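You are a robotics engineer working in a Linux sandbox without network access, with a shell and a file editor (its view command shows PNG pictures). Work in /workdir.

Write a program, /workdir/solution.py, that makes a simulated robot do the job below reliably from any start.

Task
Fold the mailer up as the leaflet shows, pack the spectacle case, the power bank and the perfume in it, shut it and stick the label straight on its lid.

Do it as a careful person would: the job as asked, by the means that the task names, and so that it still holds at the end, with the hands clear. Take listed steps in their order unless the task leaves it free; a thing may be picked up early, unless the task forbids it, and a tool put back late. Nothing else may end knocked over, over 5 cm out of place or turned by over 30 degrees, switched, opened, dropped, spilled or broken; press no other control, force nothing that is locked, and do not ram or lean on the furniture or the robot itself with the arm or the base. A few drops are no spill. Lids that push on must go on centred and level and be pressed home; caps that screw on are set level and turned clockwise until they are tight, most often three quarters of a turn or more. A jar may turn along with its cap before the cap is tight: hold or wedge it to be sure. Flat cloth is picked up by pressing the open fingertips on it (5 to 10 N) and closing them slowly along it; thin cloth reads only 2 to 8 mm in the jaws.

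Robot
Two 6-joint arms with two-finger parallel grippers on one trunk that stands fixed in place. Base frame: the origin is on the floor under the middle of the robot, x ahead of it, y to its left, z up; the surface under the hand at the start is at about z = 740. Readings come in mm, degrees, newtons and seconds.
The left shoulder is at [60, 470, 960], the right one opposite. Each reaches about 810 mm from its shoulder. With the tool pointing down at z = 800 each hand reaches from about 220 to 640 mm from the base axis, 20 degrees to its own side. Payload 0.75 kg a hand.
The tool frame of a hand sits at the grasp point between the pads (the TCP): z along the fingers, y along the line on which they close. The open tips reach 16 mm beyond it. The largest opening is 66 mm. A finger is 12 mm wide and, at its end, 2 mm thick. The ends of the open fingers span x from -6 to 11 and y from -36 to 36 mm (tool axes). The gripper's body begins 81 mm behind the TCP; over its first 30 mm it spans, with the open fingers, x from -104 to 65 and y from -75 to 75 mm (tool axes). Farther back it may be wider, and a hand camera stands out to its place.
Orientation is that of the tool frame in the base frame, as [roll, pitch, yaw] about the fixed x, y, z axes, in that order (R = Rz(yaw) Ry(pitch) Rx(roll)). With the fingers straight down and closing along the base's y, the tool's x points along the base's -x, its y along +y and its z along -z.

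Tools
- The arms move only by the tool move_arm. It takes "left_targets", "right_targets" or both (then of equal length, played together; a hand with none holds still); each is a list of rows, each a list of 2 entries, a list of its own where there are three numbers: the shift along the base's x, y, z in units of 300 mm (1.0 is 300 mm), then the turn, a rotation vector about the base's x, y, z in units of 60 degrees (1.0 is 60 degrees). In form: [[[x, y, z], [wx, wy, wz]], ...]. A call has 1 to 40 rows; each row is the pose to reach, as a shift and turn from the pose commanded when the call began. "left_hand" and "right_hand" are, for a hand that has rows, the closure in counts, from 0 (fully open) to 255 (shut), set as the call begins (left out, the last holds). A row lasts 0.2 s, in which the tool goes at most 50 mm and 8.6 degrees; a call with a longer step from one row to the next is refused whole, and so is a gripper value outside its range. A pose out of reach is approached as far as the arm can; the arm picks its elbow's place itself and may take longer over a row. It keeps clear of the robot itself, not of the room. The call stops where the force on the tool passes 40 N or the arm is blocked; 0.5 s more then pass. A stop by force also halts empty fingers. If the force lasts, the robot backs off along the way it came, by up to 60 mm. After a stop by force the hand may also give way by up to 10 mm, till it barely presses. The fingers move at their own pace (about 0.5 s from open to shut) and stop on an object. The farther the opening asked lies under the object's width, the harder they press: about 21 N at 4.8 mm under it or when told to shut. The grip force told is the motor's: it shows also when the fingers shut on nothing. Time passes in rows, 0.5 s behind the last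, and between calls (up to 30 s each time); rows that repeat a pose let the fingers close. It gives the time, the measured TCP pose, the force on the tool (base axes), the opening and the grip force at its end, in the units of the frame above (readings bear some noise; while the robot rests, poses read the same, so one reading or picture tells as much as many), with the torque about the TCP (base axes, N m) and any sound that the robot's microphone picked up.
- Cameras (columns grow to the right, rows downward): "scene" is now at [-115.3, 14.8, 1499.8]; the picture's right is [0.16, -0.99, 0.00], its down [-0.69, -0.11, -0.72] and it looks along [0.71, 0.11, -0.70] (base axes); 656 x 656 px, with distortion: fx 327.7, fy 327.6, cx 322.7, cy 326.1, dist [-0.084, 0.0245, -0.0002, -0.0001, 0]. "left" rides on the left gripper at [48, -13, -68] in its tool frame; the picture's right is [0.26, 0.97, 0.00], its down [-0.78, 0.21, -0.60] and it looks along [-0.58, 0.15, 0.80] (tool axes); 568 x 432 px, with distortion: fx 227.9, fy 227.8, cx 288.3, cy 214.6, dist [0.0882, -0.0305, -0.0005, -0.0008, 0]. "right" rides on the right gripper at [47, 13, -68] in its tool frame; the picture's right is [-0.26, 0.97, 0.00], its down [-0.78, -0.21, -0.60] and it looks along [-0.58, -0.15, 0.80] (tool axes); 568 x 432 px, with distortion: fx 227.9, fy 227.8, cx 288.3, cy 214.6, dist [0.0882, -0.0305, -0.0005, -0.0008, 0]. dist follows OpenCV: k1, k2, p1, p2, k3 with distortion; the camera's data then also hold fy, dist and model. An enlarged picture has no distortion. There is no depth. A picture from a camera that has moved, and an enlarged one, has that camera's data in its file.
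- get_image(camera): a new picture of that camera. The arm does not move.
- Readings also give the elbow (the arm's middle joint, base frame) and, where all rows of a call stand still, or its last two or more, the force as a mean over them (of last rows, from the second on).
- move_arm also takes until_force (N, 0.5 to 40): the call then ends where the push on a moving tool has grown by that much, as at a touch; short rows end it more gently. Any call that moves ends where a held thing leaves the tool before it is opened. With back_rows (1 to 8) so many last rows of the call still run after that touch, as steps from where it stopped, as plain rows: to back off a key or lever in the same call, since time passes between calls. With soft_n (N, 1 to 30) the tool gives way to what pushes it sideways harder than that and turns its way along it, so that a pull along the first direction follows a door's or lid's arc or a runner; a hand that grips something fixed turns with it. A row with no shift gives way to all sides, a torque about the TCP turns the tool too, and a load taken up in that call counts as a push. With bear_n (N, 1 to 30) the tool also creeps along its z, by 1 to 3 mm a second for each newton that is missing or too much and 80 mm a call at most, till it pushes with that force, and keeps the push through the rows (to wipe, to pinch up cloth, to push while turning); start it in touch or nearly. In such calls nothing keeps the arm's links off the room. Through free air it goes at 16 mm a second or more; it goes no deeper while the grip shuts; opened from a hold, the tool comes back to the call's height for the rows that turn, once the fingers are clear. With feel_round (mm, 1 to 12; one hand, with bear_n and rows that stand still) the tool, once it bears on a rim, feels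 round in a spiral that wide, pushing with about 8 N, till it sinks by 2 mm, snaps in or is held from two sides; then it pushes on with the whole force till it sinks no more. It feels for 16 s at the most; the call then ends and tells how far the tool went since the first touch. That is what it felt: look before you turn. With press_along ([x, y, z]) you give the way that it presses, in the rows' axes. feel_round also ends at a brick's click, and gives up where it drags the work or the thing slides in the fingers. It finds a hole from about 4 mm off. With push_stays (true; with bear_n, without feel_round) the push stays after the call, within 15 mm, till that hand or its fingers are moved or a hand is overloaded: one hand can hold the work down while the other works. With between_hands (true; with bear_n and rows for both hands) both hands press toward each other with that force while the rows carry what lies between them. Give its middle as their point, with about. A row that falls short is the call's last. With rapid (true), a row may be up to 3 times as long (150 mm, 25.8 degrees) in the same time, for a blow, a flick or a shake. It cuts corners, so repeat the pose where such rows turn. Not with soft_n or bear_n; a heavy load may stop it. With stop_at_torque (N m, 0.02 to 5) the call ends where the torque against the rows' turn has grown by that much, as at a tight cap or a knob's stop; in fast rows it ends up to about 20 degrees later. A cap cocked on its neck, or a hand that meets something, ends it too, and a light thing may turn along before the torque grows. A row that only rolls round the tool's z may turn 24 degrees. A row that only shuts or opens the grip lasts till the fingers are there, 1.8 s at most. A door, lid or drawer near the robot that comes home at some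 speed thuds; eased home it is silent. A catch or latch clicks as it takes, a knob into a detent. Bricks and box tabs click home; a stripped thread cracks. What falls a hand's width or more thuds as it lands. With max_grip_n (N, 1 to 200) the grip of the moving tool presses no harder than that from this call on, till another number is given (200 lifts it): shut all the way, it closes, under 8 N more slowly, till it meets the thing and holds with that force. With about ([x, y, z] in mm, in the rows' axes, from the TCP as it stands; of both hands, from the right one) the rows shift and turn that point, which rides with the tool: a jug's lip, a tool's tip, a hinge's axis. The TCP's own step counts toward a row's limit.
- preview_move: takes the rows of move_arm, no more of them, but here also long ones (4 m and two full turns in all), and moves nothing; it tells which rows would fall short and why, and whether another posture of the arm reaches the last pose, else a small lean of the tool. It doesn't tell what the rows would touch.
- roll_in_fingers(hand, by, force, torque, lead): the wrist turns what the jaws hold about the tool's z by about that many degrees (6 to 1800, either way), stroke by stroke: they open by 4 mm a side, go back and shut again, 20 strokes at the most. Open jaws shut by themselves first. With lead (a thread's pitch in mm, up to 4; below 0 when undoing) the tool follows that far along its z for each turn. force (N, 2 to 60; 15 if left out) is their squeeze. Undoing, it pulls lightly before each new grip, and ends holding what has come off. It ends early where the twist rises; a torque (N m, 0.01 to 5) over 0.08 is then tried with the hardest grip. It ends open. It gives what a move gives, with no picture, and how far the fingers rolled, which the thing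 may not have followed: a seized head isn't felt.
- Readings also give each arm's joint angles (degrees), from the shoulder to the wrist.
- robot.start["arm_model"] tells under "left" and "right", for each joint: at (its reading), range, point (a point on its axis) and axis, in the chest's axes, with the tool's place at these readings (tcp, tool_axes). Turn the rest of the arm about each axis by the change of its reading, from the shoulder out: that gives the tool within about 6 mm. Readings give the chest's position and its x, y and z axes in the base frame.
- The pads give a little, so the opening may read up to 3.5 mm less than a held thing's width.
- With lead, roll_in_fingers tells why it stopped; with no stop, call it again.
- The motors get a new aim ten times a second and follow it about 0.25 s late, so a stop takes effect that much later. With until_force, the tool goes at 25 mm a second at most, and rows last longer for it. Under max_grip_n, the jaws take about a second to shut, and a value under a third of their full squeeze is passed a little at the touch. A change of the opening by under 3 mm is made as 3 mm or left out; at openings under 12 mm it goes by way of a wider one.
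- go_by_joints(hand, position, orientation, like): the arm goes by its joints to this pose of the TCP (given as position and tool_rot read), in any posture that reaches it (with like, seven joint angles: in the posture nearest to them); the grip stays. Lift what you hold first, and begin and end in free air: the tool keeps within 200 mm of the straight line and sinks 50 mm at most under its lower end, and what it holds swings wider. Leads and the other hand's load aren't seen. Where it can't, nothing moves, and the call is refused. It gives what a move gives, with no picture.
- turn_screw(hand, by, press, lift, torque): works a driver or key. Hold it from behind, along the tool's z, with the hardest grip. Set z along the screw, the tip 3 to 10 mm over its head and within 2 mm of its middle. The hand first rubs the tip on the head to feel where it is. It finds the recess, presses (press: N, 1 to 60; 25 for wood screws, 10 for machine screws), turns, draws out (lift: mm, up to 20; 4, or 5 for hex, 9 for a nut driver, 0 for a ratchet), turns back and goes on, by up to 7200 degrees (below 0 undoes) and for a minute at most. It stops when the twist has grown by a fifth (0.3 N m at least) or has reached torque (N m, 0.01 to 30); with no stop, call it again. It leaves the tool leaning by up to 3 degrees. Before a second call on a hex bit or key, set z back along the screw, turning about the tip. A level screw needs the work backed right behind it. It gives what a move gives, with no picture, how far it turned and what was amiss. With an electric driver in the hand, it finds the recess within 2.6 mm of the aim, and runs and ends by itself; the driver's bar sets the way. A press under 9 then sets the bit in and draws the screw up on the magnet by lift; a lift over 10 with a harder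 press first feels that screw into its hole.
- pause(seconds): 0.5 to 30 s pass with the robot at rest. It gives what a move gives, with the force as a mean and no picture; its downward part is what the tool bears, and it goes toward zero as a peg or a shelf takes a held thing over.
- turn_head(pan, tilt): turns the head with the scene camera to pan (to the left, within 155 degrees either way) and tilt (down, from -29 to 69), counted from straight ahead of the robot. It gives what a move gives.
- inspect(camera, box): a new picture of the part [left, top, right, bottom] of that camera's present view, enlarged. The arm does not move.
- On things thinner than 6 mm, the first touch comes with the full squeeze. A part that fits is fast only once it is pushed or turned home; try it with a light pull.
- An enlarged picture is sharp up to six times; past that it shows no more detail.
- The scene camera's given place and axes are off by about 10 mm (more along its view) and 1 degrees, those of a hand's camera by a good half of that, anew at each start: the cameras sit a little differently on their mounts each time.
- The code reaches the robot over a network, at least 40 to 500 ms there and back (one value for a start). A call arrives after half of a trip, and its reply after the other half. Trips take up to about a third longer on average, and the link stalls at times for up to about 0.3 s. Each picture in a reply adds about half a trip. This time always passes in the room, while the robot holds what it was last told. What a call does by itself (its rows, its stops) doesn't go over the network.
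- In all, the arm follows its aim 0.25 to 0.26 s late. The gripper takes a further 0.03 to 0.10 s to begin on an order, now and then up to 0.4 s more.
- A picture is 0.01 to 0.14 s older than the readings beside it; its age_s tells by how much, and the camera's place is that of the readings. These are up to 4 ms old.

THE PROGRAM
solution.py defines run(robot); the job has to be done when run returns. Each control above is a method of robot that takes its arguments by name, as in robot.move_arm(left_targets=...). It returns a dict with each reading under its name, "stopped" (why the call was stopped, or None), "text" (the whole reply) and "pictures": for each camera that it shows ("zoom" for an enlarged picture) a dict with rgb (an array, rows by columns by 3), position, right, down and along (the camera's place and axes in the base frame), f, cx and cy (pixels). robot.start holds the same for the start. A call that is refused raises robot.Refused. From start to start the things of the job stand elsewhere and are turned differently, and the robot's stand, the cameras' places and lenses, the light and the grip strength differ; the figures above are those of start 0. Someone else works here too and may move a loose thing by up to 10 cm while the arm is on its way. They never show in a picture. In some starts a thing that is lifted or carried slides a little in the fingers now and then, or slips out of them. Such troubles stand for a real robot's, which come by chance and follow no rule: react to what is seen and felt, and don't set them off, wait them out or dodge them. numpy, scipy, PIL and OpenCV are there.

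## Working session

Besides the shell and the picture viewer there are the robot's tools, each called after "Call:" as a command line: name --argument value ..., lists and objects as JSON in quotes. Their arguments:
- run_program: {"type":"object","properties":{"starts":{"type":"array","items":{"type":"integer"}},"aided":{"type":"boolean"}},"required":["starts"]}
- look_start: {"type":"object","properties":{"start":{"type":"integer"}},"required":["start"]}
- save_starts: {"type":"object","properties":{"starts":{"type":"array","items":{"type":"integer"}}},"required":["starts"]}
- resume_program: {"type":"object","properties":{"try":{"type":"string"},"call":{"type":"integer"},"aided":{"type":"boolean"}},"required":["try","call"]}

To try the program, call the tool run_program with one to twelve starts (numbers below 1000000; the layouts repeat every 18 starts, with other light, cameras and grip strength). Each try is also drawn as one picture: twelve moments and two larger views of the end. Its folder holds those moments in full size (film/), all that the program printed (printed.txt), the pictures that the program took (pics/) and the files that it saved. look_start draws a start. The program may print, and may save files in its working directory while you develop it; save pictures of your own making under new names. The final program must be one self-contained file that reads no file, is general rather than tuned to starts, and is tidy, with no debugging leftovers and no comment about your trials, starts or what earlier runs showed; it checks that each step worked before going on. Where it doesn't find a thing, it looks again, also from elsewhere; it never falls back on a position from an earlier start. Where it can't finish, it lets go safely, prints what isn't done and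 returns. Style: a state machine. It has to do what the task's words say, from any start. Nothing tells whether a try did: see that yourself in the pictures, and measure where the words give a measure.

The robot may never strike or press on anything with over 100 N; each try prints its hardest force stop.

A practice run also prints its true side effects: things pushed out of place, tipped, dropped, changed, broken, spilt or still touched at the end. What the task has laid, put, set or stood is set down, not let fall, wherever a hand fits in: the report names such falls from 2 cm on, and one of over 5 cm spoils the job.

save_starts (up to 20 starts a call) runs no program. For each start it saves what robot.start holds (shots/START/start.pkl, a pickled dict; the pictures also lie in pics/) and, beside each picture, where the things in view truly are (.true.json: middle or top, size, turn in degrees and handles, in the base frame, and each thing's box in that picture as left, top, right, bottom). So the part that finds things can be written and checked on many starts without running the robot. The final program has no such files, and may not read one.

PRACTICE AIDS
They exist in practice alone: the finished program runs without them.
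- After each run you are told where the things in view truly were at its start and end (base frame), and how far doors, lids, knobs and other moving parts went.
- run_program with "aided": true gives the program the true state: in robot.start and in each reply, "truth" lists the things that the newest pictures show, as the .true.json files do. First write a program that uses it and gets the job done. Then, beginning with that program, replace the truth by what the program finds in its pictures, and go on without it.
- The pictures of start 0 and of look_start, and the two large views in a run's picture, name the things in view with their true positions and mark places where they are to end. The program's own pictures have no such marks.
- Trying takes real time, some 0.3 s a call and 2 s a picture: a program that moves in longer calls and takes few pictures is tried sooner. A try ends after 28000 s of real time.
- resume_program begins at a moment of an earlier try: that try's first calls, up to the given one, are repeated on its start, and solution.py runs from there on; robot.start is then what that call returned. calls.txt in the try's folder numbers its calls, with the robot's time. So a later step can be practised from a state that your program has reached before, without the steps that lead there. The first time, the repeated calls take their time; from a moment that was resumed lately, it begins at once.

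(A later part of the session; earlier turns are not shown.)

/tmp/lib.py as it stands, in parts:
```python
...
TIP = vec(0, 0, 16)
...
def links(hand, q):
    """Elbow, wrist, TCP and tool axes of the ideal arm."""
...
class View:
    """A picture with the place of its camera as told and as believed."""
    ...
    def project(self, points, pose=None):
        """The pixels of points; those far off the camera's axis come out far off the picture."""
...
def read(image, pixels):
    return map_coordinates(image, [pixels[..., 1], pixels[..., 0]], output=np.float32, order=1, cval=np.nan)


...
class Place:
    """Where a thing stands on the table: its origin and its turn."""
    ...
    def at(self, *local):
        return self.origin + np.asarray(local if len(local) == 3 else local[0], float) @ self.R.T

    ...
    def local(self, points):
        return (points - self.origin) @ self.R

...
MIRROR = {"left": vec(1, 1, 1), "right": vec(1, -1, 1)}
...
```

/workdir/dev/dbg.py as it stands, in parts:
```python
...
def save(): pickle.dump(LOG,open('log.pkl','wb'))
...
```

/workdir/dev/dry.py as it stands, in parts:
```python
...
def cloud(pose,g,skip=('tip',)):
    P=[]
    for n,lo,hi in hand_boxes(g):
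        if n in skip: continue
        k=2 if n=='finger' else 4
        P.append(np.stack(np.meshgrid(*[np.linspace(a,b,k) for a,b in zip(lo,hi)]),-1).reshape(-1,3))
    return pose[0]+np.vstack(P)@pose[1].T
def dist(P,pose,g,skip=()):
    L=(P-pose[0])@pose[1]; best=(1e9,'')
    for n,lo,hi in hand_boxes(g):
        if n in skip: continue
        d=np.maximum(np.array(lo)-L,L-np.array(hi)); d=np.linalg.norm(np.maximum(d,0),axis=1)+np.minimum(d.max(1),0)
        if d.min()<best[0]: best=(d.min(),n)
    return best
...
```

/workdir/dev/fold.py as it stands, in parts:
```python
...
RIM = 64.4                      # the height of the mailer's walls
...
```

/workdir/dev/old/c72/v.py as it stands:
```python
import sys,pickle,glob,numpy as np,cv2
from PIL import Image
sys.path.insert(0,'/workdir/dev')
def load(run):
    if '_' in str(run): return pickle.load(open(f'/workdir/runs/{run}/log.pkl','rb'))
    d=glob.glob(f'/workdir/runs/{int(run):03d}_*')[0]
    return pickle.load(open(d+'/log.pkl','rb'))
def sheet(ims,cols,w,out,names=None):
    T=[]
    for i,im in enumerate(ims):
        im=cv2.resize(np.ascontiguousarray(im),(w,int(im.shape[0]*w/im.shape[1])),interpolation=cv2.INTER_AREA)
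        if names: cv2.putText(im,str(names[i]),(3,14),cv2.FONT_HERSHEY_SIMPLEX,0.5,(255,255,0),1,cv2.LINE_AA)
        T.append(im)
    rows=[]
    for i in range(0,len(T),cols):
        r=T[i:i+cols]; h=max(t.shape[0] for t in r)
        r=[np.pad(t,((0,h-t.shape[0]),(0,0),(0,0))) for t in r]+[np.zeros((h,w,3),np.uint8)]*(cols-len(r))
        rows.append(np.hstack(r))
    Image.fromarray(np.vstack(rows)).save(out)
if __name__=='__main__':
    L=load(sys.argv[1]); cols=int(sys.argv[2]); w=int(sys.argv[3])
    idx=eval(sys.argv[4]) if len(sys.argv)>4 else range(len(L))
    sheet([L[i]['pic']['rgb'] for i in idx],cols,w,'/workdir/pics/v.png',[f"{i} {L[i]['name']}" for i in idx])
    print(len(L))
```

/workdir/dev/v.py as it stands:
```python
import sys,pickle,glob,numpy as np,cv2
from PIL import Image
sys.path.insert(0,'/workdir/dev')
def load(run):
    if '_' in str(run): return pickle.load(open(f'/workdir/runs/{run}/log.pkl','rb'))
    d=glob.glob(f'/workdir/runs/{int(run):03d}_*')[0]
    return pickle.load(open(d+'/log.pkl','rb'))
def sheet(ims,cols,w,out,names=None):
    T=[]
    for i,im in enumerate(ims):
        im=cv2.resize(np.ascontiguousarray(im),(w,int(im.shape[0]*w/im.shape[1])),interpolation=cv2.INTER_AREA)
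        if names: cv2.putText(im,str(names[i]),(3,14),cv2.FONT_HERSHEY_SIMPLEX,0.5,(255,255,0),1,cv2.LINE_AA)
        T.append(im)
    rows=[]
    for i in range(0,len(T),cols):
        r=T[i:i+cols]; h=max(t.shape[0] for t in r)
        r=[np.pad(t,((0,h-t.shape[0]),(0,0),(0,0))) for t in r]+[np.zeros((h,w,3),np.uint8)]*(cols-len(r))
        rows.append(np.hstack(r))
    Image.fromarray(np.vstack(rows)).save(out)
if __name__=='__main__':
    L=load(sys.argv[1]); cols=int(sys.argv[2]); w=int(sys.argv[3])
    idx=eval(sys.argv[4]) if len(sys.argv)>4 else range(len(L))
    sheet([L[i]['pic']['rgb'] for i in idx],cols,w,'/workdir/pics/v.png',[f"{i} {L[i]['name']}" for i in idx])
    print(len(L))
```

View /workdir/pics/v.png

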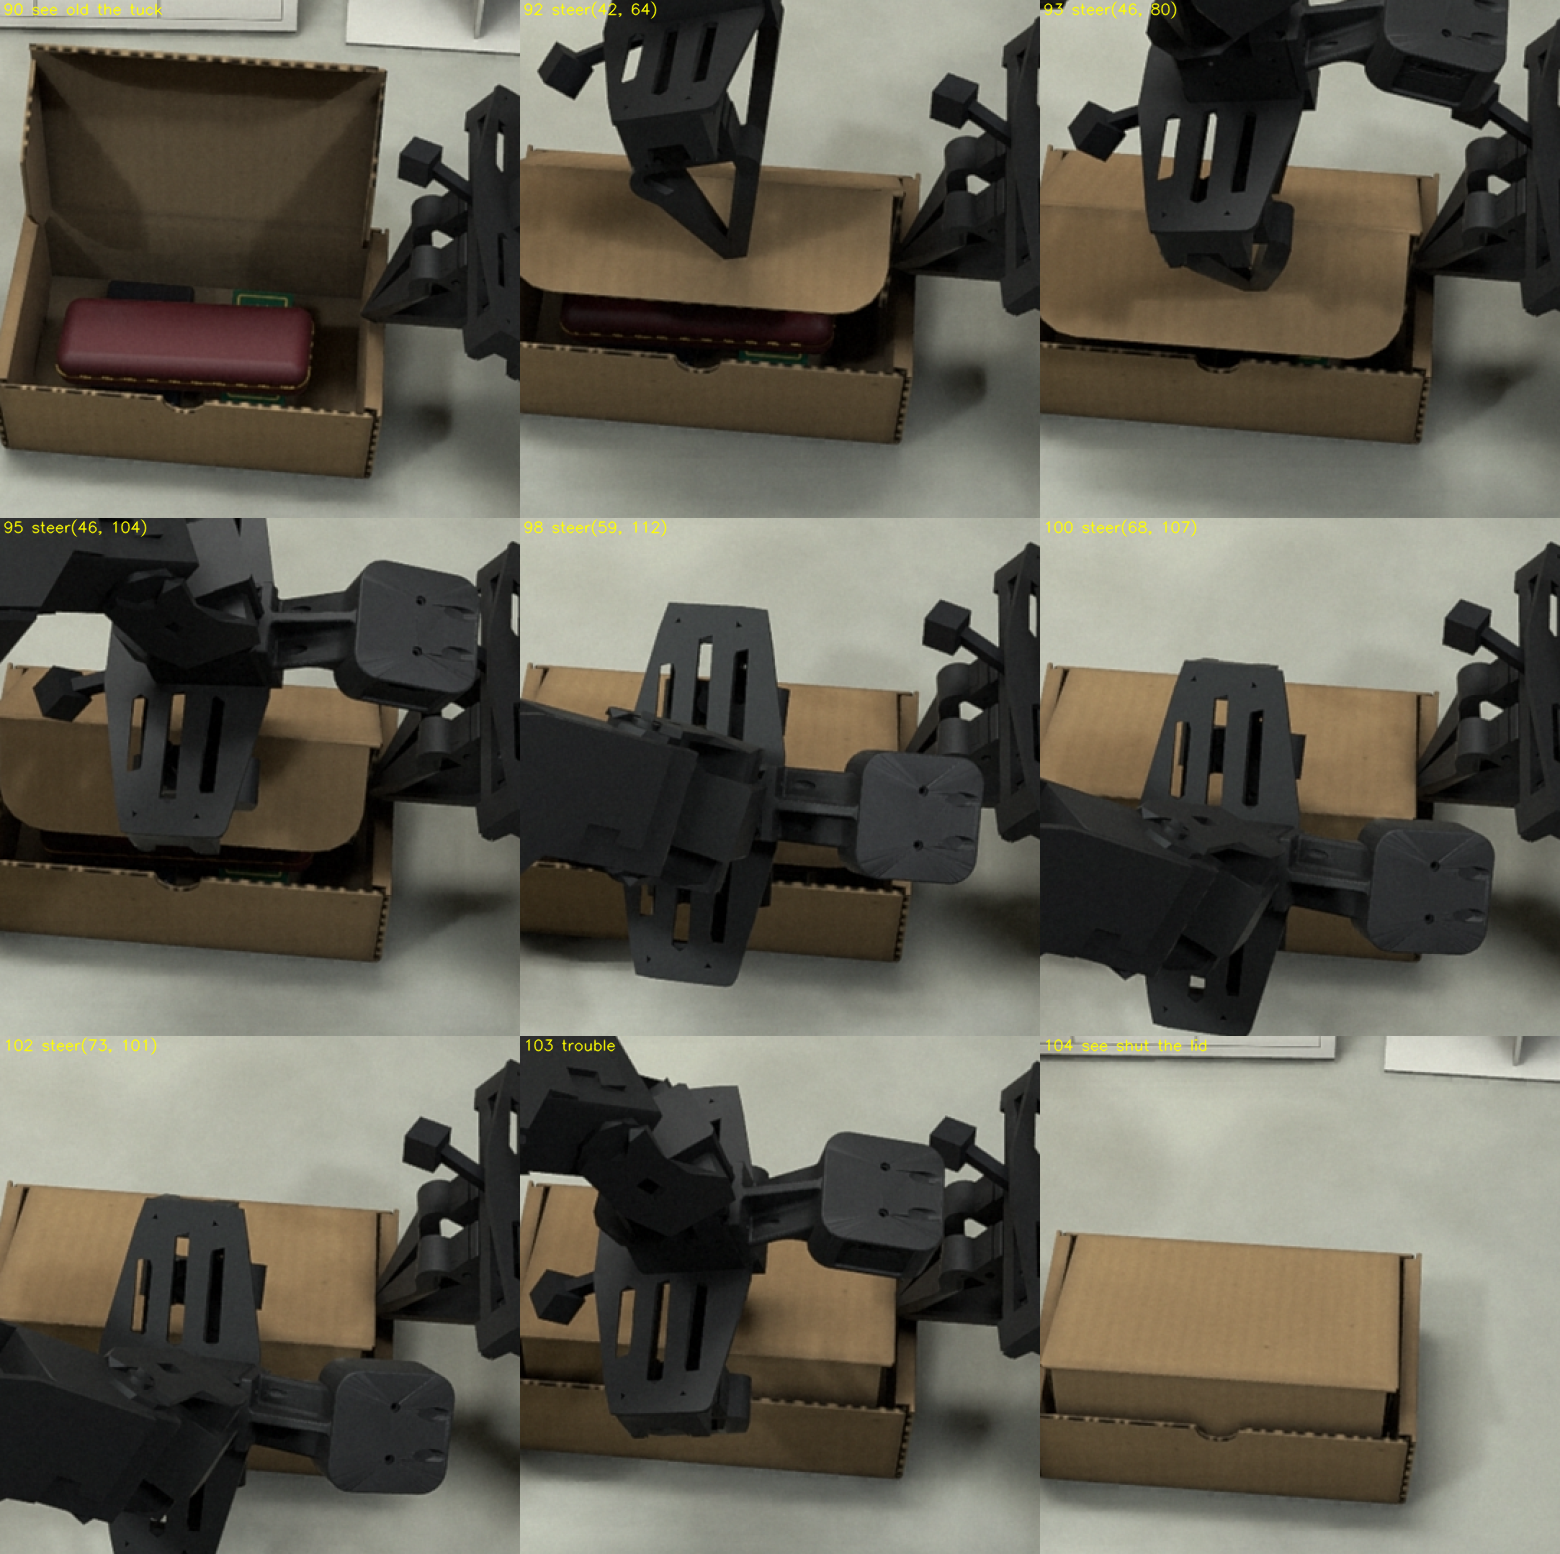

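```bash
cd /workdir/dev && cat lib.py | head -20; cat > t51.py <<'E'
exec(open('lib.py').read())
import glob,pickle
from v import sheet
ims=[];names=[]
for f in sorted(glob.glob('/workdir/runs/*/log.pkl')):
    r=f.split('/')[3]
    if int(r[:3])<80: continue
    L=pickle.load(open(f,'rb'))
    for i,l in enumerate(L):
        if l['name']=='see old the tuck' and 'shape' in l:
            box=Place(*l['shape'][0]); p,R=l['pose']['right']; tip=box.local(p+R@TIP)*MIRROR['right']
            w=[k['truth']['mailer right lid wing'].get('now') for k in L[i:] if k['name'].startswith('steer(7')]
            print(r,i,tip.round(1),np.round(np.array(l['box'])-l['shape'][0],1),w[:1])
            v=View(l['pic']); u=v.project(box.at(-5,-95,RIM+2)).astype(int); im=v.rgb.copy()
            t=v.project(p+R@TIP); c=im[u[1]-40:u[1]+40,u[0]-40:u[0]+40]; c=cv2.resize(c,None,fx=3,fy=3,interpolation=cv2.INTER_CUBIC)
            cv2.circle(c,tuple(((t-u+40.5)*3).astype(int)),3,(255,0,0),-1); ims.append(c); names.append(r.replace('start',''))
            break
sheet(ims,6,240,'/workdir/pics/v.png',names)
E
python3 t51.py
```

```text
exec(''.join(open('/workdir/dev/'+f).read() for f in 'core.py see.py model.py goods.py shape.py hand.py job0.py fold.py pack.py shut.py label.py job.py'.split()))
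import pickle,glob,sys,time
from v import load,sheet
np.set_printoptions(precision=1,suppress=True,linewidth=200)
def say(*a): print(*a)
def view_of(l):
    v=View(l['pic'])
    if l.get('mount') is not None: v.hand,v.mount,v.gap=l['cam'],l['mount'],l['gap'][l['cam']]
    return v
def draw(v,*sets,im=None):
    im=v.rgb.copy() if im is None else im
    for P,c in zip(sets,((255,0,0),(0,255,0),(0,128,255),(255,255,0))):
        for u in np.asarray(P).reshape(-1,2):
            if np.isfinite(u).all() and np.abs(u).max()<5000: cv2.circle(im,(int(u[0]*16),int(u[1]*16)),12,c,-1,cv2.LINE_AA,4)
    return im
081_start0 80 [-9.6 96.  67.6] [-2.6 -0.1  0.3] [91.5]
081_start10 80 [-4.3 97.3 68.2] [-2.3 -1.1  0.5] [91.0]
081_start11 91 [-2.9 95.1 67.2] [-2.7  0.2  0.6] [91.9]
081_start17 85 [-8.8 96.8 66.4] [-2.4 -0.3 -0.1] [92.6]
081_start7 87 [-8.3 96.3 66.8] [-2.4  0.2  0.1] [93.7]
081_start8 85 [-6.4 96.9 67.1] [-0.6 -0.1  0.3] [94.1]
082_start19 87 [-5.5 98.  64.5] [-2.5  0.3  0.4] [95.3]
082_start20 93 [-5.5 96.1 66.1] [-1.6 -0.1  0.7] [92.8]
082_start3 86 [-3.4 94.2 67.9] [0.6 0.3 0.7] [92.3]
082_start32 92 [-6.  96.9 68.2] [-2.6  0.1  0.5] [92.6]
082_start33 88 [-4.9 96.4 67.2] [-2.2 -0.6  0.1] [92.4]
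092_start40 86 [-4.3 96.1 67.8] [ 0.5 -0.4  0.6] [92.8]
092_start41 82 [-5.9 93.7 68.8] [-1.6 -0.2  0.8] [92.0]
092_start42 99 [-5.8 97.6 64.9] [-2.  -0.4  0.7] [93.2]
092_start43 93 [-4.1 95.5 69.4] [-1.1  0.3  0.7] []
092_start45 93 [-4.6 95.1 68.4] [-0.6 -0.8  0.4] [94.7]
092_start46 84 [-3.7 96.  68.3] [-1.7 -0.8  0.6] [92.3]
092_start48 89 [-7.8 95.2 68.4] [-3.1 -1.   0.4] []
092_start49 89 [-6.3 96.7 66.1] [-0.3 -0.1  0.3] [92.7]
092_start52 88 [-5.4 96.2 65.6] [-1.9 -0.3  0.1] [95.8]
096_start43 51 [-6.6 94.6 68.2] [-1.9 -0.2  0.3] [97.2]
097_start53 53 [-6.  96.6 62.5] [-2.2  0.1  0.8] [91.0]
102_start104 90 [-4.2 94.4 69.5] [-1.5  0.8  1.1] [114.3]
102_start122 88 [-4.9 96.9 67.8] [-0.8  0.   0.7] [91.6]
```

View /workdir/pics/v.png

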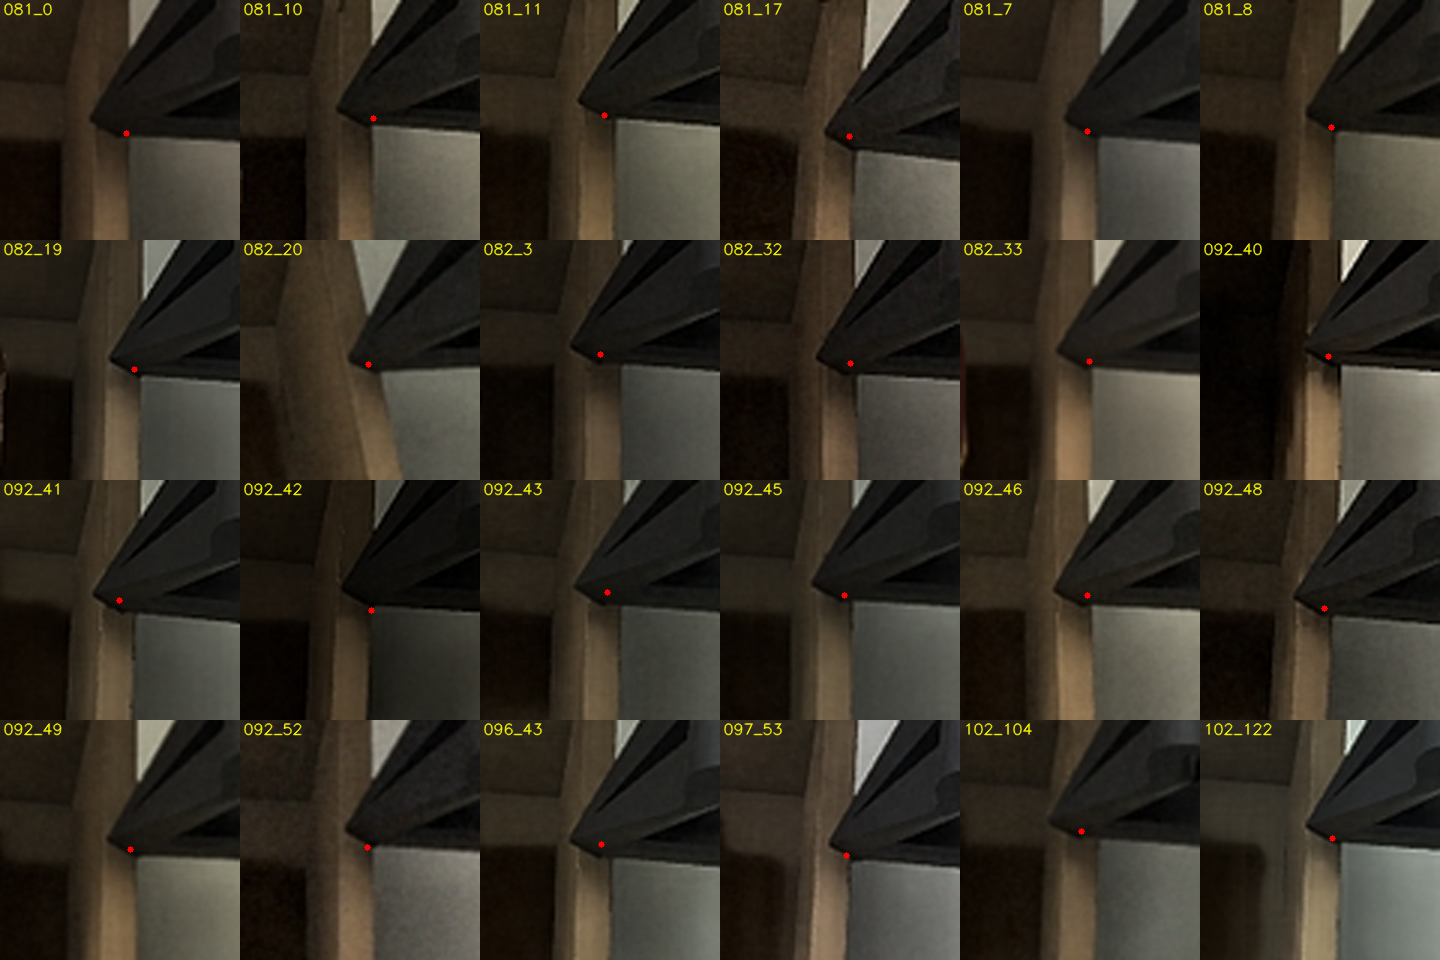

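```bash
cd /workdir/dev && cat > t52.py <<'E'
exec(open('lib.py').read())
for f in sorted(glob.glob('/workdir/runs/*/log.pkl')):
    r=f.split('/')[3]
    if int(r[:3])<(int(sys.argv[1]) if len(sys.argv)>1 else 80): continue
    L=pickle.load(open(f,'rb'))
    for i,l in enumerate(L):
        if l['name']=='see old the tuck' and 'shape' in l:
            box=Place(*l['shape'][0]); out=[]
            for k in L[i:i+13]:
                if k is l or k['name'].startswith('steer'):
                    p,R=k['pose']['right']; tip=box.local(p+R@TIP)*MIRROR['right']; out.append(tip)
            o=np.array(out); print(r.ljust(13),'Y',o[::2,1],'X',o[[0,-1],0],'z',o[[0,-1],2])
            break
E
python3 t52.py; cat d5.py; sed -n 10,80p dry.py
```

```text
081_start0    Y [96.  96.  96.2 96.3 96.3 96.8 97.1] X [-9.6 -9. ] z [67.6 67.1]
081_start10   Y [97.3 97.2 97.7 97.4 97.4 97.3 97.3] X [-4.3 -4.3] z [68.2 68. ]
081_start11   Y [95.1 95.5 96.  95.9 95.9 95.7 96. ] X [-2.9 -3.3] z [67.2 66.4]
081_start17   Y [96.8 96.8 96.9 96.9 96.8 96.8 96.8] X [-8.8 -8.5] z [66.4 66.2]
081_start7    Y [96.3 95.9 95.8 96.2 96.2 96.3 95.8] X [-8.3 -8.1] z [66.8 66.8]
081_start8    Y [96.9 96.9 96.9 97.  97.7 97.7 97.6] X [-6.4 -6.4] z [67.1 66.9]
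082_start19   Y [98.  98.  98.  98.1 98.4 97.9 97.6] X [-5.5 -6. ] z [64.5 63.9]
082_start20   Y [96.1 96.3 95.4 95.4 95.3 94.7 94.9] X [-5.5 -5.6] z [66.1 65.9]
082_start3    Y [94.2 94.2 94.9 94.5 94.6 96.3 96.6] X [-3.4 -3. ] z [67.9 66.7]
082_start32   Y [96.9 97.  97.  97.  96.9 97.1 97.5] X [-6.  -5.8] z [68.2 67.5]
082_start33   Y [96.4 96.6 96.9 97.2 96.9 96.3 96.4] X [-4.9 -4.6] z [67.2 67.2]
092_start40   Y [96.1 95.7 96.2 96.2 96.4 96.  95.9] X [-4.3 -4.4] z [67.8 67.6]
092_start41   Y [93.7 93.7 93.8 93.9 93.8 94.  94.3] X [-5.9 -4.7] z [68.8 68. ]
092_start42   Y [97.6 97.7 97.7 97.5 97.8 97.6 97.7] X [-5.8 -5.6] z [64.9 64.8]
092_start43   Y [95.5] X [-4.1 -4.1] z [69.4 69.4]
092_start45   Y [95.1 95.2 95.3 96.6 95.8 95.8 95.7] X [-4.6 -4.3] z [68.4 68.1]
092_start46   Y [96.  96.  96.2 96.5 96.6 97.2 97.1] X [-3.7 -3.6] z [68.3 67.9]
092_start48   Y [95.2] X [-7.8 -7.8] z [68.4 68.4]
092_start49   Y [96.7 96.9 97.  96.9 97.9 98.  98. ] X [-6.3 -6.5] z [66.1 65.1]
092_start52   Y [96.2 96.3 97.6 97.3 97.4 97.3 96.6] X [-5.4 -5.3] z [65.6 65.2]
096_start43   Y [94.6 94.8 94.5 94.5 94.6 94.7 94.8] X [-6.6 -6.8] z [68.2 68.1]
097_start53   Y [96.6 97.7 97.5 97.6 97.9 97.5 96.8] X [-6.  -5.8] z [62.5 61.4]
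102_start104  Y [94.4 94.4 95.  91.9 91.4 91.4 91.9] X [-4.2 -9.2] z [69.5 69.4]
102_start122  Y [96.9 97.5 98.1 98.1 97.8 96.8 96.3] X [-4.9 -6. ] z [67.8 66.7]
# reach sweep: each state with the box displaced from its stand and with real calibration errors
exec(open('lib.py').read()); exec(open('dry.py').read())
def say(*a): pass
WORST={}
def mv(rig,paths,**k):
    _move(rig,paths,**k); rows=rig.last_rows
    for h in HANDS: rig.arms[h].q=rig.arms[h].aim_q; rig.arms[h].gap=rig.arms[h].opening; rig.arms[h].force=np.zeros(3)
    for h in paths:
        Q=np.array([r[h].q for r in rows]); f=sys._getframe(1)
        while f.f_code.co_name in('go','shift','grip','both','travel','rise','settle'): f=f.f_back
        for n,v in (('range',min((Q-JOINT_RANGE[:,0]).min(),(JOINT_RANGE[:,1]-Q).min())),('q5',np.abs(Q[:,4]).min()),('elbow',Q[:,2].min()-11)):
            if v<WORST.get(n,(1e9,))[0]: WORST[n]=(round(v),h[0],f.f_code.co_name,f.f_lineno)
Rig.move=mv
ERR=[]
for d in sorted(glob.glob('../runs/092_start*')):
    import os
    if os.path.exists('errs.pkl'): ERR=pickle.load(open('errs.pkl','rb')); break
    ERR.append(pickle.load(open(d+'/log.pkl','rb'))[-1]['errors'])
pickle.dump(ERR,open('errs.pkl','wb'))
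Job.see=lambda j,*n:None; Job.expect=lambda j,*a:None
def mark(j,tag,h,off=None,**k):
    if tag=='lean-9': j.rig.clicks+=2
Job.mark=mark; Job.check_shut=lambda j:(j.left.travel(((0, 240, 135), leaning(-90, 50)), grip=OPEN),j.clear(j.left)); DryRobot.Refused=KeyError
def attempt(place,f,err,**angles):
    j=dry_job(Job,*place); WORST.clear()
    for h,a in j.arms.items(): a.errors=err[h].copy(); a.aim=a.pose(a.aim_q)
    j.stands={k:Place(*place) for k in STANDS}; j.angles.update(angles)
    try: j.clear(); f(j)
    except Trouble as e:
        import traceback
        fr=[x for x in traceback.extract_tb(e.__traceback__) if x.name not in('go','shift','grip','both','travel','rise','settle','move','mv','rows_for','dry_rows','row_after','by_joints','require','<dictcomp>')][-1]
        return f'{str(e)[4]}:{fr.name}:{fr.lineno}'
def sweep(name,base,f,xs=(-25,0,25),ys=(-25,0,25),ts=(-6,6),errs=(0,3,6),**angles):
    bad=Counter(); n=0; w={}
    for dx in xs:
        for dy in ys:
            for dt in ts:
                for e in errs:
                    r=attempt(vec(*base)+(dx,dy,dt),f,ERR[e],**angles); n+=1
                    if r: bad[(r,dx,dy)]+=1
                    elif dx==dy==0:
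                        for k,v in WORST.items(): w[k]=min(w.get(k,v),v)
    print(name,base,n,'bad',sum(bad.values()),dict(bad),w,flush=True)
if len(sys.argv)>1: exec(sys.argv[1])

# dry-run checker: exec after the solution's code
import sys
np.set_printoptions(precision=0,suppress=True,linewidth=200)
def say(*a): print(*a)
def hand_boxes(g):
    B=[]
    for s in (1,-1):
        for z0 in (16,10,2,-8,-20,-34,-50):
            z1={16:10,10:2,2:-8,-8:-20,-20:-34,-34:-50,-50:-70}[z0]; d=min(66,16-(z0+z1)/2)
            y=sorted([s*(g/2+d*0.12),s*(g/2+2+d*0.39)]); B.append(('finger' if z0<10 else 'tip',(-5-d*0.39,y[0],z1),(5+d*0.39,y[1],z0)))
    return B+[('rail',(-35,-78,-105),(35,78,-70)),('block',(-104,-25,-135),(-35,25,-85)),('cam',(35,-25,-85),(65,25,-60)),('wrist',(-38,-38,-215),(38,38,-105))]
def cloud(pose,g,skip=('tip',)):
    P=[]
    for n,lo,hi in hand_boxes(g):
        if n in skip: continue
        k=2 if n=='finger' else 4
        P.append(np.stack(np.meshgrid(*[np.linspace(a,b,k) for a,b in zip(lo,hi)]),-1).reshape(-1,3))
    return pose[0]+np.vstack(P)@pose[1].T
def dist(P,pose,g,skip=()):
    L=(P-pose[0])@pose[1]; best=(1e9,'')
    for n,lo,hi in hand_boxes(g):
        if n in skip: continue
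        d=np.maximum(np.array(lo)-L,L-np.array(hi)); d=np.linalg.norm(np.maximum(d,0),axis=1)+np.minimum(d.max(1),0)
        if d.min()<best[0]: best=(d.min(),n)
    return best
def panel_points(name):
    poly=np.array(PANELS[name][3],np.float32); lo,hi=poly.min(0),poly.max(0)
    G=np.stack(np.meshgrid(*[np.linspace(a,b,int((b-a)/6)+2) for a,b in zip(lo,hi)]),-1).reshape(-1,2)
    G=np.array([p for p in G if cv2.pointPolygonTest(poly,(float(p[0]),float(p[1])),True)>=-0.1]+list(poly))
    return np.c_[G,np.full(len(G),1.4)]
PP={n:panel_points(n) for n in PANELS}
STATE={'left':{},'right':{}}; DRY=[None]; FRAMES=[]
def state(side=None,**k):
    for h in ([side] if side else HANDS): STATE[h].update({n.replace('_',' '):v for n,v in k.items()})
class DryRobot:
    start=None
    def move_arm(s,**k): s.rows+=len(k.get('left_targets') or k.get('right_targets')); s.calls+=1; return dict(stopped=None,text='')
    def pause(s,**k): return dict(stopped=None,text='')
    rows=0; calls=0
def dry_take(rig,reply):
    return reply
Rig.take=dry_take
_move=Rig.move; _rows=Rig.rows_for
def dry_rows(rig,paths,*a):
    rows=_rows(rig,paths,*a); rig.last_rows=rows; return rows
Rig.rows_for=dry_rows
def dry_move(rig,paths,**k):
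    _move(rig,paths,**k); j=DRY[0]; rows=rig.last_rows
    for h in HANDS: rig.arms[h].q=rig.arms[h].aim_q; rig.arms[h].gap=rig.arms[h].opening; rig.arms[h].force=np.zeros(3)
    f=sys._getframe(1)
    while f.f_code.co_name in('go','shift','grip','both','travel','rise','settle'): f=f.f_back
    for h in paths:
        g=rig.arms[h].opening; Q=np.array([r[h].q for r in rows]); o=OTHER[h]; out={}
        def rec(n,v,w=''):
            if v<out.get(n,(1e9,))[0]: out[n]=(v,w)
        for r in rows[::2]+rows[-1:]:
            P=cloud(r[h].aim,g); Bd=cloud(r[h].aim,g,('tip','finger'))
            rec('table',Bd[:,2].min()-740); rec('platform',np.maximum(P[:,0]-185,P[:,2]-836).min())
            rec('other',dist(P,r[o].aim if o in r else rig.arms[o].aim,rig.arms[o].opening)[0])
            for zz in (770,820):
                B=j.box.local(P[P[:,2]<zz]); key=(getattr(j,'state',''),h,zz)
                if len(B) and 'carry' not in f.f_code.co_name and 'drag' not in f.f_code.co_name: k=np.abs(B[:,1]).argmax(); FOOT[key]=max(FOOT.get(key,(0,0)),(round(abs(B[k,1])),round(B[k,0])))
            rec('far',640-P[:,0].max())
            rec('feeder',np.maximum(P[:,1]+215,P[:,2]-820).min())
            rec('items',np.maximum(250-P[:,1],P[:,2]-768).min())
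            for side in HANDS:
                for n in PANELS:
                    if n in('base','top'): continue
                    W=j.box.at(folded(n,STATE[side],PP[n])*MIRROR[side])
                    if W[:,2].max()<746 or np.linalg.norm(W-r[h].aim[0],axis=1).min()>200: continue
```

```bash
cd /workdir/dev && sed -n 81,100p dry.py; python3 d4.py v | sed -n '/## fold the tuck/,$p' | cut -c1-200
cat > t53.py <<'E'
exec(open('lib.py').read()); exec(open('dry.py').read())
np.set_printoptions(precision=1,suppress=True,linewidth=200)
for r in sys.argv[1:]:
    L=load(r)
    for k in L:
        if k['name'].startswith('steer'):
            a,b=k['pose']['left'],k['pose']['right']; box=Place(*k['box'])
            d1=dist(cloud(a,k['gap']['left']),b,0); d2=dist(cloud(b,0),a,k['gap']['left'])
            print(r,k['name'],round(d1[0]),d1[1],round(d2[0]),d2[1],box.local(b[0]+b[1]@TIP),k['q']['right'],'elbows',box.local(links('left',k['q']['left'])[1]),box.local(links('right',k['q']['right'])[1]))
E
python3 t53.py 102_start104 | head -12;  python3 t53.py 102_start122
```

```text
                    d,w=dist(W,r[h].aim,g,('tip',)); rec(side[0]+'.'+n,d+(6 if w=='finger' else 0),w)
        warn=' '.join(f"{n}{'/'+w if w else ''}={v-(6 if w=='finger' else 0):.0f}" for n,(v,w) in out.items() if v<(20 if n=='other' else FINGER_OK if w=='finger' else 5))
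        room=min((Q-JOINT_RANGE[:,0]).min(),(JOINT_RANGE[:,1]-Q).min())
        if room<12: warn+=f' ROOM={room:.0f}'
        if np.abs(Q[:,4]).min()<13: warn+=f' Q5={np.abs(Q[:,4]).min():.0f}'
        if Q[-1,4]<0: warn+=' FLIPPED'
        if Q[:,2].min()<28: warn+=f' STRETCH={Q[:,2].min():.0f}'
        key=(h,tuple(re.sub(r'=.*','',w) for w in warn.split())); same=LAST.get(h)==key; LAST[h]=key
        if (warn and not same) or (VERBOSE and h==list(paths)[0]): print(f"{f.f_code.co_name}:{f.f_lineno} {h[0]} n={len(rows)}",j.box.local(rig.arms[h].point()),Q[-1],warn)
Rig.move=dry_move
FOOT={}; VERBOSE=False; LAST={}; FINGER_OK=0
def dry_job(cls,x,y,a=0):
    j=DRY[0]=cls(DryRobot()); j.box=Place(x,y,a)
    for h,arm in j.arms.items():
        arm.aim=(vec(270,440*SIDE[h],1040),DOWN); arm.q=arm.aim_q=arm.readings_for(*arm.aim); arm.commanded=arm.aim; arm.sag*=0
    return j
## fold the tuck
hold:981 r n=20 [ -5. -95.  73.] [ 46.  30. 101.  49.  32.  97.] 
hold:982 r n=2 [ -5. -95.  66.] [ 46.  31. 101.  51.  31.  95.] 
hold:983 r n=3 [ -5. -95.  66.] [ 46.  31. 101.  51.  31.  95.] 
crease_tuck:1785 l n=21 [ 70.  66. 208.] [ 20.  32. 109. 106.  78.  41.] 
crease_tuck:1787 l n=1 [ 70.  66. 208.] [ 20.  32. 109. 106.  78.  41.] 
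crease_tuck:1788 l n=25 [ 36.  66. 181.] [ 21.  33. 116. 109.  79. -66.] 
-- rolled
crease_tuck:1790 l n=10 [ 47.  66. 200.] [ 21.  31. 115. 107.  78. -15.] 
crease_tuck:1791 l n=1 [ 47.  66. 200.] [ 21.  31. 115. 107.  78. -15.] 
crease_tuck:1792 l n=2 [ 47. 136. 200.] [ 10.  29. 119.  99.  85. -16.] 
## shut the lid
steer_tuck:1810 l n=30 [ 74. -24. 214.] [ 39.  37.  58.  30.  75. -54.] 
-- above
steer_tuck:1817 l n=13 [ 14. -24. 182.] [ 45.  31.  73.  26.  67. -51.] 
   miss [ 0. -0. -0.] [ 0. -0. -0.]
-- steer(20, 52)
steer_tuck:1817 l n=11 [-27. -24. 140.] [ 50.  32.  78.  20.  65. -46.] 
steer_tuck:1817 r n=11 [ -5. -95.  66.] [ 46.  31. 101.  51.  31.  95.] r.lid/cam=1 r.wing/cam=1
   miss [-0.  0. -0.] [-0.  0. -0.]
-- steer(42, 60)
steer_tuck:1817 l n=3 [-29. -24. 126.] [ 57.  30.  82.   3.  57. -35.] 
   miss [ 0.  0. -0.] [-0.  0. -0.]
-- steer(46, 80)
steer_tuck:1817 l n=2 [-27. -24. 123.] [ 60.  29.  85.  -7.  54. -27.] 
   miss [-0.  0. -0.] [-0.  0. -0.]
-- steer(46, 92)
steer_tuck:1817 l n=2 [-24. -24. 121.] [ 63.  28.  89. -18.  48. -18.] 
   miss [ 0.  0. -0.] [-0.  0. -0.]
-- steer(46, 104)
steer_tuck:1817 l n=2 [-22. -24. 118.] [ 66.  27.  93. -30.  45.  -8.] 
   miss [0. 0. 0.] [ 0.  0. -0.]
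-- steer(47, 113)
steer_tuck:1817 l n=2 [-27. -24. 109.] [ 68.  28.  97. -41.  42.   4.] 
   miss [0. 0. 0.] [ 0.  0. -0.]
-- steer(53, 113)
steer_tuck:1817 l n=2 [-32. -24. 100.] [ 71.  29.  99. -52.  42.  15.] 
   miss [ 0.  0. -0.] [ 0.  0. -0.]
-- steer(59, 112)
steer_tuck:1817 l n=2 [-35. -24.  92.] [ 73.  30. 101. -60.  43.  23.] 
   miss [0. 0. 0.] [ 0.  0. -0.]
-- steer(64, 110)
steer_tuck:1817 l n=2 [-38. -24.  85.] [ 74.  31. 102. -64.  43.  28.] 
   miss [ 0.  0. -0.] [ 0.  0. -0.]
-- steer(68, 107)
steer_tuck:1817 l n=1 [-40. -24.  80.] [ 74.  32. 102. -66.  44.  30.] 
   miss [0. 0. 0.] [ 0.  0. -0.]
-- steer(71, 104)
steer_tuck:1817 l n=1 [-41. -24.  77.] [ 74.  32. 102. -66.  43.  31.] 
   miss [ 0.  0. -0.] [ 0.  0. -0.]
-- steer(73, 101)
steer_tuck:1823 l n=6 [-48. -24.  86.] [ 60.  29.  92.  -1.  44. -30.] 
-- turned
steer_tuck:1826 l n=4 [-67. -24.  81.] [ 62.  28.  95.  -2.  42. -27.] 
-- down
steer_tuck:1826 l n=2 [-69. -24.  69.] [ 62.  30.  96.  -2.  40. -27.] 
-- down
steer_tuck:1826 l n=2 [-70. -24.  61.] [ 63.  30.  96.  -2.  39. -27.] 
-- down
steer_tuck:1826 l n=2 [-70. -24.  59.] [ 63.  31.  96.  -2.  39. -27.] 
-- down
let_go:986 l n=4 [-70. -24.  65.] [ 63.  30.  96.  -2.  40. -27.] 
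let_go:987 l n=2 [-70. -24. 115.] [ 63.  25.  94.  -2.  47. -27.] 
let_go:986 r n=3 [ -5. -95.  72.] [ 46.  31. 101.  50.  32.  96.] 
let_go:987 r n=2 [ -5. -95. 117.] [ 46.  25. 100.  43.  36. 105.] 
clear:1209 l n=26 [-20. 245. 160.] [ 19.  -3. 125.  24.  54.   5.] 
<lambda>:31 l n=24 [  0. 240. 135.] [   2.   10.  130.   63.   59. -132.] 
clear:1209 l n=24 [-20. 245. 160.] [ 19.  -3. 125.  24.  54.   5.] 
## peel the label
rows 1847 calls 278
102_start104 steer(20, 56) 64 cam 58 tip [ -4.3 -94.5  69.5] [45.5 31.6 99.9 46.8 32.1 96.5] elbows [ 67.   83.1 370.3] [  -6.  -214.1  245.8]
102_start104 steer(42, 64) 49 cam 49 finger [ -3.7 -94.4  69.4] [45.4 31.6 99.9 47.  32.  96. ] elbows [ 29.   52.2 342.2] [  -5.8 -214.4  245.5]
102_start104 steer(46, 80) 44 cam 44 finger [ -3.8 -94.4  69.2] [ 45.4  31.6 100.1  47.8  31.8  95.5] elbows [-24.3  31.  337.5] [  -6.1 -215.3  244.6]
102_start104 steer(46, 92) 43 cam 43 block [ -3.8 -95.   69. ] [ 45.4  31.6 100.1  47.1  31.9  96.5] elbows [-48.2  21.4 333.8] [  -6.2 -215.   245.1]
102_start104 steer(46, 104) 38 wrist 40 block [ -8.9 -92.   69.3] [ 45.9  31.6 100.1  47.9  32.2  95.4] elbows [-72.4  20.1 323.9] [  -8.6 -212.9  244.9]
102_start104 steer(47, 113) 30 rail 30 block [ -9.3 -91.9  69.3] [ 46.   31.6 100.   47.4  32.3  96.1] elbows [-97.5  18.3 311.2] [  -8.9 -212.1  245.3]
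102_start104 steer(53, 113) 27 rail 27 block [ -9.6 -92.   69.3] [ 45.9  31.6 100.   47.4  32.4  95.6] elbows [-122.1   18.8  293.5] [  -8.8 -212.2  245.2]
102_start104 steer(59, 112) 22 rail 22 block [-10.  -91.4  69.4] [ 46.   31.6 100.   47.6  32.4  95.5] elbows [-143.4   18.1  271.1] [  -9.1 -212.   245.2]
102_start104 steer(64, 110) 22 rail 22 block [-10.1 -91.2  69.5] [ 46.   31.6 100.1  47.8  32.4  95.3] elbows [-157.3   18.3  257. ] [  -9.2 -212.1  245.1]
102_start104 steer(68, 107) 19 rail 19 block [ -9.5 -91.4  69.4] [ 46.   31.6 100.1  47.6  32.2  95.6] elbows [-166.    17.6  245. ] [  -9.2 -212.   245.2]
102_start104 steer(71, 104) 18 rail 19 block [ -9.2 -91.8  69.4] [ 46.   31.6 100.   47.3  32.3  96. ] elbows [-170.2   16.8  237.8] [  -9.  -212.   245.4]
102_start104 steer(73, 101) 19 rail 20 block [ -9.2 -91.9  69.4] [46.  31.6 99.9 47.1 32.4 96.2] elbows [-172.1   16.2  236.5] [  -8.8 -211.8  245.5]
102_start122 steer(20, 53) 73 cam 65 tip [ -5.  -96.9  67.8] [ 45.2  31.7 100.9  51.1  33.   92.3] elbows [ 64.5  86.3 377.6] [  -2.9 -222.6  241.1]
102_start122 steer(42, 61) 55 cam 55 finger [ -5.  -97.5  67.1] [ 45.   31.7 101.   51.5  33.1  91.8] elbows [ 24.   55.7 344.3] [  -2.5 -223.5  240.2]
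102_start122 steer(46, 80) 50 cam 50 finger [ -5.2 -97.9  66.8] [ 45.   31.7 101.   51.4  33.1  92.1] elbows [-26.6  31.2 339.3] [  -2.4 -223.6  240.1]
102_start122 steer(46, 92) 49 cam 49 finger [ -5.5 -98.1  66.7] [ 45.   31.7 101.   51.1  33.3  92.2] elbows [-52.6  22.1 336.4] [  -2.2 -223.5  240.3]
102_start122 steer(46, 104) 48 rail 48 block [ -5.5 -98.1  66.6] [ 45.   31.8 100.9  51.1  33.4  92.3] elbows [-77.3  21.9 326.3] [  -1.9 -223.5  240.2]
102_start122 steer(47, 113) 42 rail 42 block [ -5.6 -98.1  66.8] [ 45.   31.8 101.   51.4  33.4  92.1] elbows [-98.1  23.9 311.5] [  -2.  -223.8  240.1]
102_start122 steer(53, 113) 38 rail 38 block [ -5.7 -97.9  66.8] [ 45.   31.8 101.   51.4  33.4  91.7] elbows [-122.8   23.6  292. ] [  -2.2 -223.6  240.1]
102_start122 steer(59, 112) 35 rail 35 block [ -5.6 -97.8  66.7] [ 45.   31.8 101.   51.4  33.3  91.7] elbows [-143.9   23.   272. ] [  -2.2 -223.5  240. ]
102_start122 steer(64, 110) 33 rail 32 block [ -5.9 -97.3  66.6] [ 45.1  31.8 100.9  51.3  33.3  91.8] elbows [-158.    22.   255.8] [  -2.4 -223.   239.9]
102_start122 steer(68, 107) 32 rail 33 block [ -5.9 -96.8  66.7] [ 45.2  31.8 100.7  50.8  33.4  92.4] elbows [-171.    20.1  246.2] [  -2.4 -221.9  240.5]
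102_start122 steer(71, 104) 31 rail 32 block [ -5.9 -96.4  66.8] [ 45.1  31.9 100.7  51.2  33.4  92.1] elbows [-175.3   19.   238.2] [  -2.2 -222.1  240.1]
102_start122 steer(73, 101) 30 rail 31 block [ -6.  -96.3  66.7] [ 45.2  31.9 100.7  51.2  33.3  92. ] elbows [-174.9   19.7  235.9] [  -2.5 -222.   240. ]
```

```bash
cd /workdir && cat > solution.py <<'E'
from PIL import Image
def run(robot):
    r = robot.inspect(camera="scene", box=[250, 270, 390, 410])
    Image.fromarray(r["pictures"]["zoom"]["rgb"]).save("probe.png")
    print({t["name"]: t.get("now") for t in r["truth"] if "now" in t})
    print([(t["name"], t["centre"], t["yaw"]) for t in r["truth"] if t["name"] in ("mailer", "spectacle case")])
    print(r["left_force"], r["right_force"], r["left_finger_gap"], r["right_position"])
E
```

```text
(no output)
```

Call:
resume_program --try "101_start104" --call 561 --aided true

```text
start 104: the program crashed; ended at 949 s after 1 calls; force stops 0; side effects: lp box front is still touched; lp box lid is still touched; lp box right roll is still touched; picture: runs/103_start104/film.png
truly, at the start (base frame, mm): mailer middle [314.0, 44.0, 741.0], turned -90.0 degrees; spectacle case middle [254.0, 351.0, 753.0], turned 158.0 degrees; mailer inside top [318.0, 44.0, 743.0], turned -90.0 degrees; power bank middle [389.0, 314.0, 750.0], turned -65.0 degrees; perfume middle [465.0, 435.0, 753.0], turned 62.0 degrees; label middle [266.0, -387.0, 815.0], turned -79.0 degrees; mailer left inner wall middle [313.0, 243.0, 741.0], turned to 0.0 degrees (shut 90.0, open 0.0); mailer left wall top middle [313.0, 209.0, 741.0], turned to 0.0 degrees (shut 90.0, open 0.0); mailer right outer wall middle [315.0, -86.0, 741.0], turned to -0.0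 degrees (shut 90.0, open 0.0); mailer right back ear middle [405.0, -76.0, 741.0], turned to 0.0 degrees (shut 90.0, open 0.0); mailer back wall middle [405.0, 45.0, 741.0], turned to -0.0 degrees (shut 90.0, open 0.0); mailer left outer wall middle [313.0, 174.0, 741.0], turned to -0.0 degrees (shut 90.0, open 0.0); mailer left back ear middle [403.0, 166.0, 741.0], turned to 0.0 degrees (shut 90.0, open 0.0); mailer right wall top middle [316.0, -121.0, 741.0], turned to 0.0 degrees (shut 90.0, open 0.0); mailer right inner wall middle [316.0, -155.0, 741.0], turned to 0.0 degrees (shut 90.0, open 0.0); mailer right front ear middle [226.0, -78.0, 741.0], turned to -0.0 degrees (shut 90.0, open 0.0)
truly, at the end (base frame, mm): mailer middle [362.0, 57.0, 741.0], turned -90.0 degrees; spectacle case middle [351.0, 60.0, 780.0], turned -91.0 degrees; power bank middle [364.0, 85.0, 753.0], turned 0.0 degrees; perfume middle [360.0, 21.0, 756.0], turned 180.0 degrees; label middle [266.0, -387.0, 815.0], turned -79.0 degrees; mailer right wall top middle [361.0, -38.0, 805.0], turned to 80.2 degrees (shut 90.0, open 0.0); mailer right lid wing middle [357.0, -30.0, 801.0], turned to 91.0 degrees (shut 90.0, open 0.0); mailer tuck flap middle [283.0, 57.0, 847.0], turned to 9.1 degrees (shut 90.0, open 0.0); mailer right outer wall middle [361.0, -42.0, 773.0], turned to 90.3 degrees (shut 90.0, open 0.0); mailer right inner wall middle [361.0, -34.0, 775.0], turned to 99.1 degrees (shut 90.0, open 0.0); mailer lid middle [365.0, 57.0, 823.0], turned to 69.7 degrees (shut 90.0, open 0.0); mailer front wall middle [302.0, 57.0, 773.0], turned to 89.7 degrees (shut 90.0, open 0.0); mailer left lid wing middle [357.0, 143.0, 801.0], turned to 91.1 degrees (shut 90.0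, open 0.0); mailer back wall middle [420.0, 57.0, 773.0], turned to 91.2 degrees (shut 90.0, open 0.0); mailer left wall top middle [362.0, 152.0, 805.0], turned to 81.8 degrees (shut 90.0, open 0.0); mailer left inner wall middle [362.0, 148.0, 774.0], turned to 97.5 degrees (shut 90.0, open 0.0)
truly, parts that move: mailer left inner wall turns from 90 (shut) to 0 (open) degrees: 0 at the start, 0 to 101.8 on the way, 97.5 at the end; mailer left wall top turns from 90 (shut) to 0 (open) degrees: 0 at the start, 0 to 97.9 on the way, 81.8 at the end; mailer right outer wall turns from 90 (shut) to 0 (open) degrees: -0 at the start, -4.9 to 90.4 on the way, 90.3 at the end; mailer right back ear turns from 90 (shut) to 0 (open) degrees: 0 at the start, -0.1 to 163.1 on the way, 89.9 at the end; mailer back wall turns from 90 (shut) to 0 (open) degrees: -0 at the start, -0 to 98.9 on the way, 91.2 at the end; mailer left outer wall turns from 90 (shut) to 0 (open) degrees: -0 at the start, -1.3 to 90.5 on the way, 89.6 at the end; mailer left back ear turns from 90 (shut) to 0 (open) degrees: 0 at the start, 0 to 170.6 on the way, 89.5 at the end; mailer right wall top turns from 90 (shut) to 0 (open) degrees: 0 at the start, -0.4 to 99.2 on the way, 80.2 at the end
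{'mailer right wall top': 80.2, 'mailer right lid wing': 91.0, 'mailer tuck flap': 9.1, 'mailer right outer wall': 90.3, 'mailer right inner wall': 99.1, 'mailer right front ear': 89.9, 'mailer lid': 69.7, 'mailer right back ear': 89.9, 'mailer front wall': 89.7, 'mailer left lid wing': 91.1}
[('mailer', [362.0, 57.0, 741.0], -90.0), ('spectacle case', [351.0, 60.0, 780.0], -91.0)]
Traceback (most recent call last):
  File "solution.py", line 7, in run
    print(r["left_force"], r["right_force"], r["left_finger_gap"], r["right_position"])
          ~^^^^^^^^^^^^^^
KeyError: 'left_force'
```

View /workdir/runs/103_start104/probe.png

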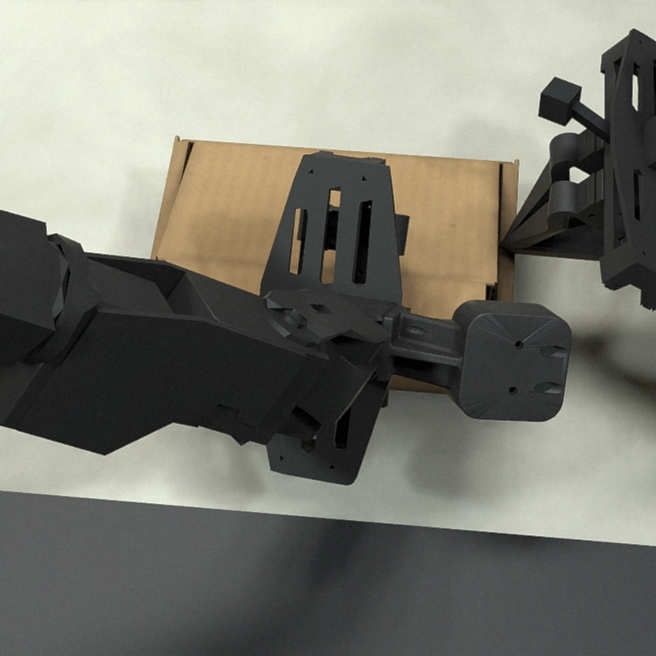

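```bash
cd /workdir/dev; python3 final.py | tail -1
```

```text
2281 lines
```

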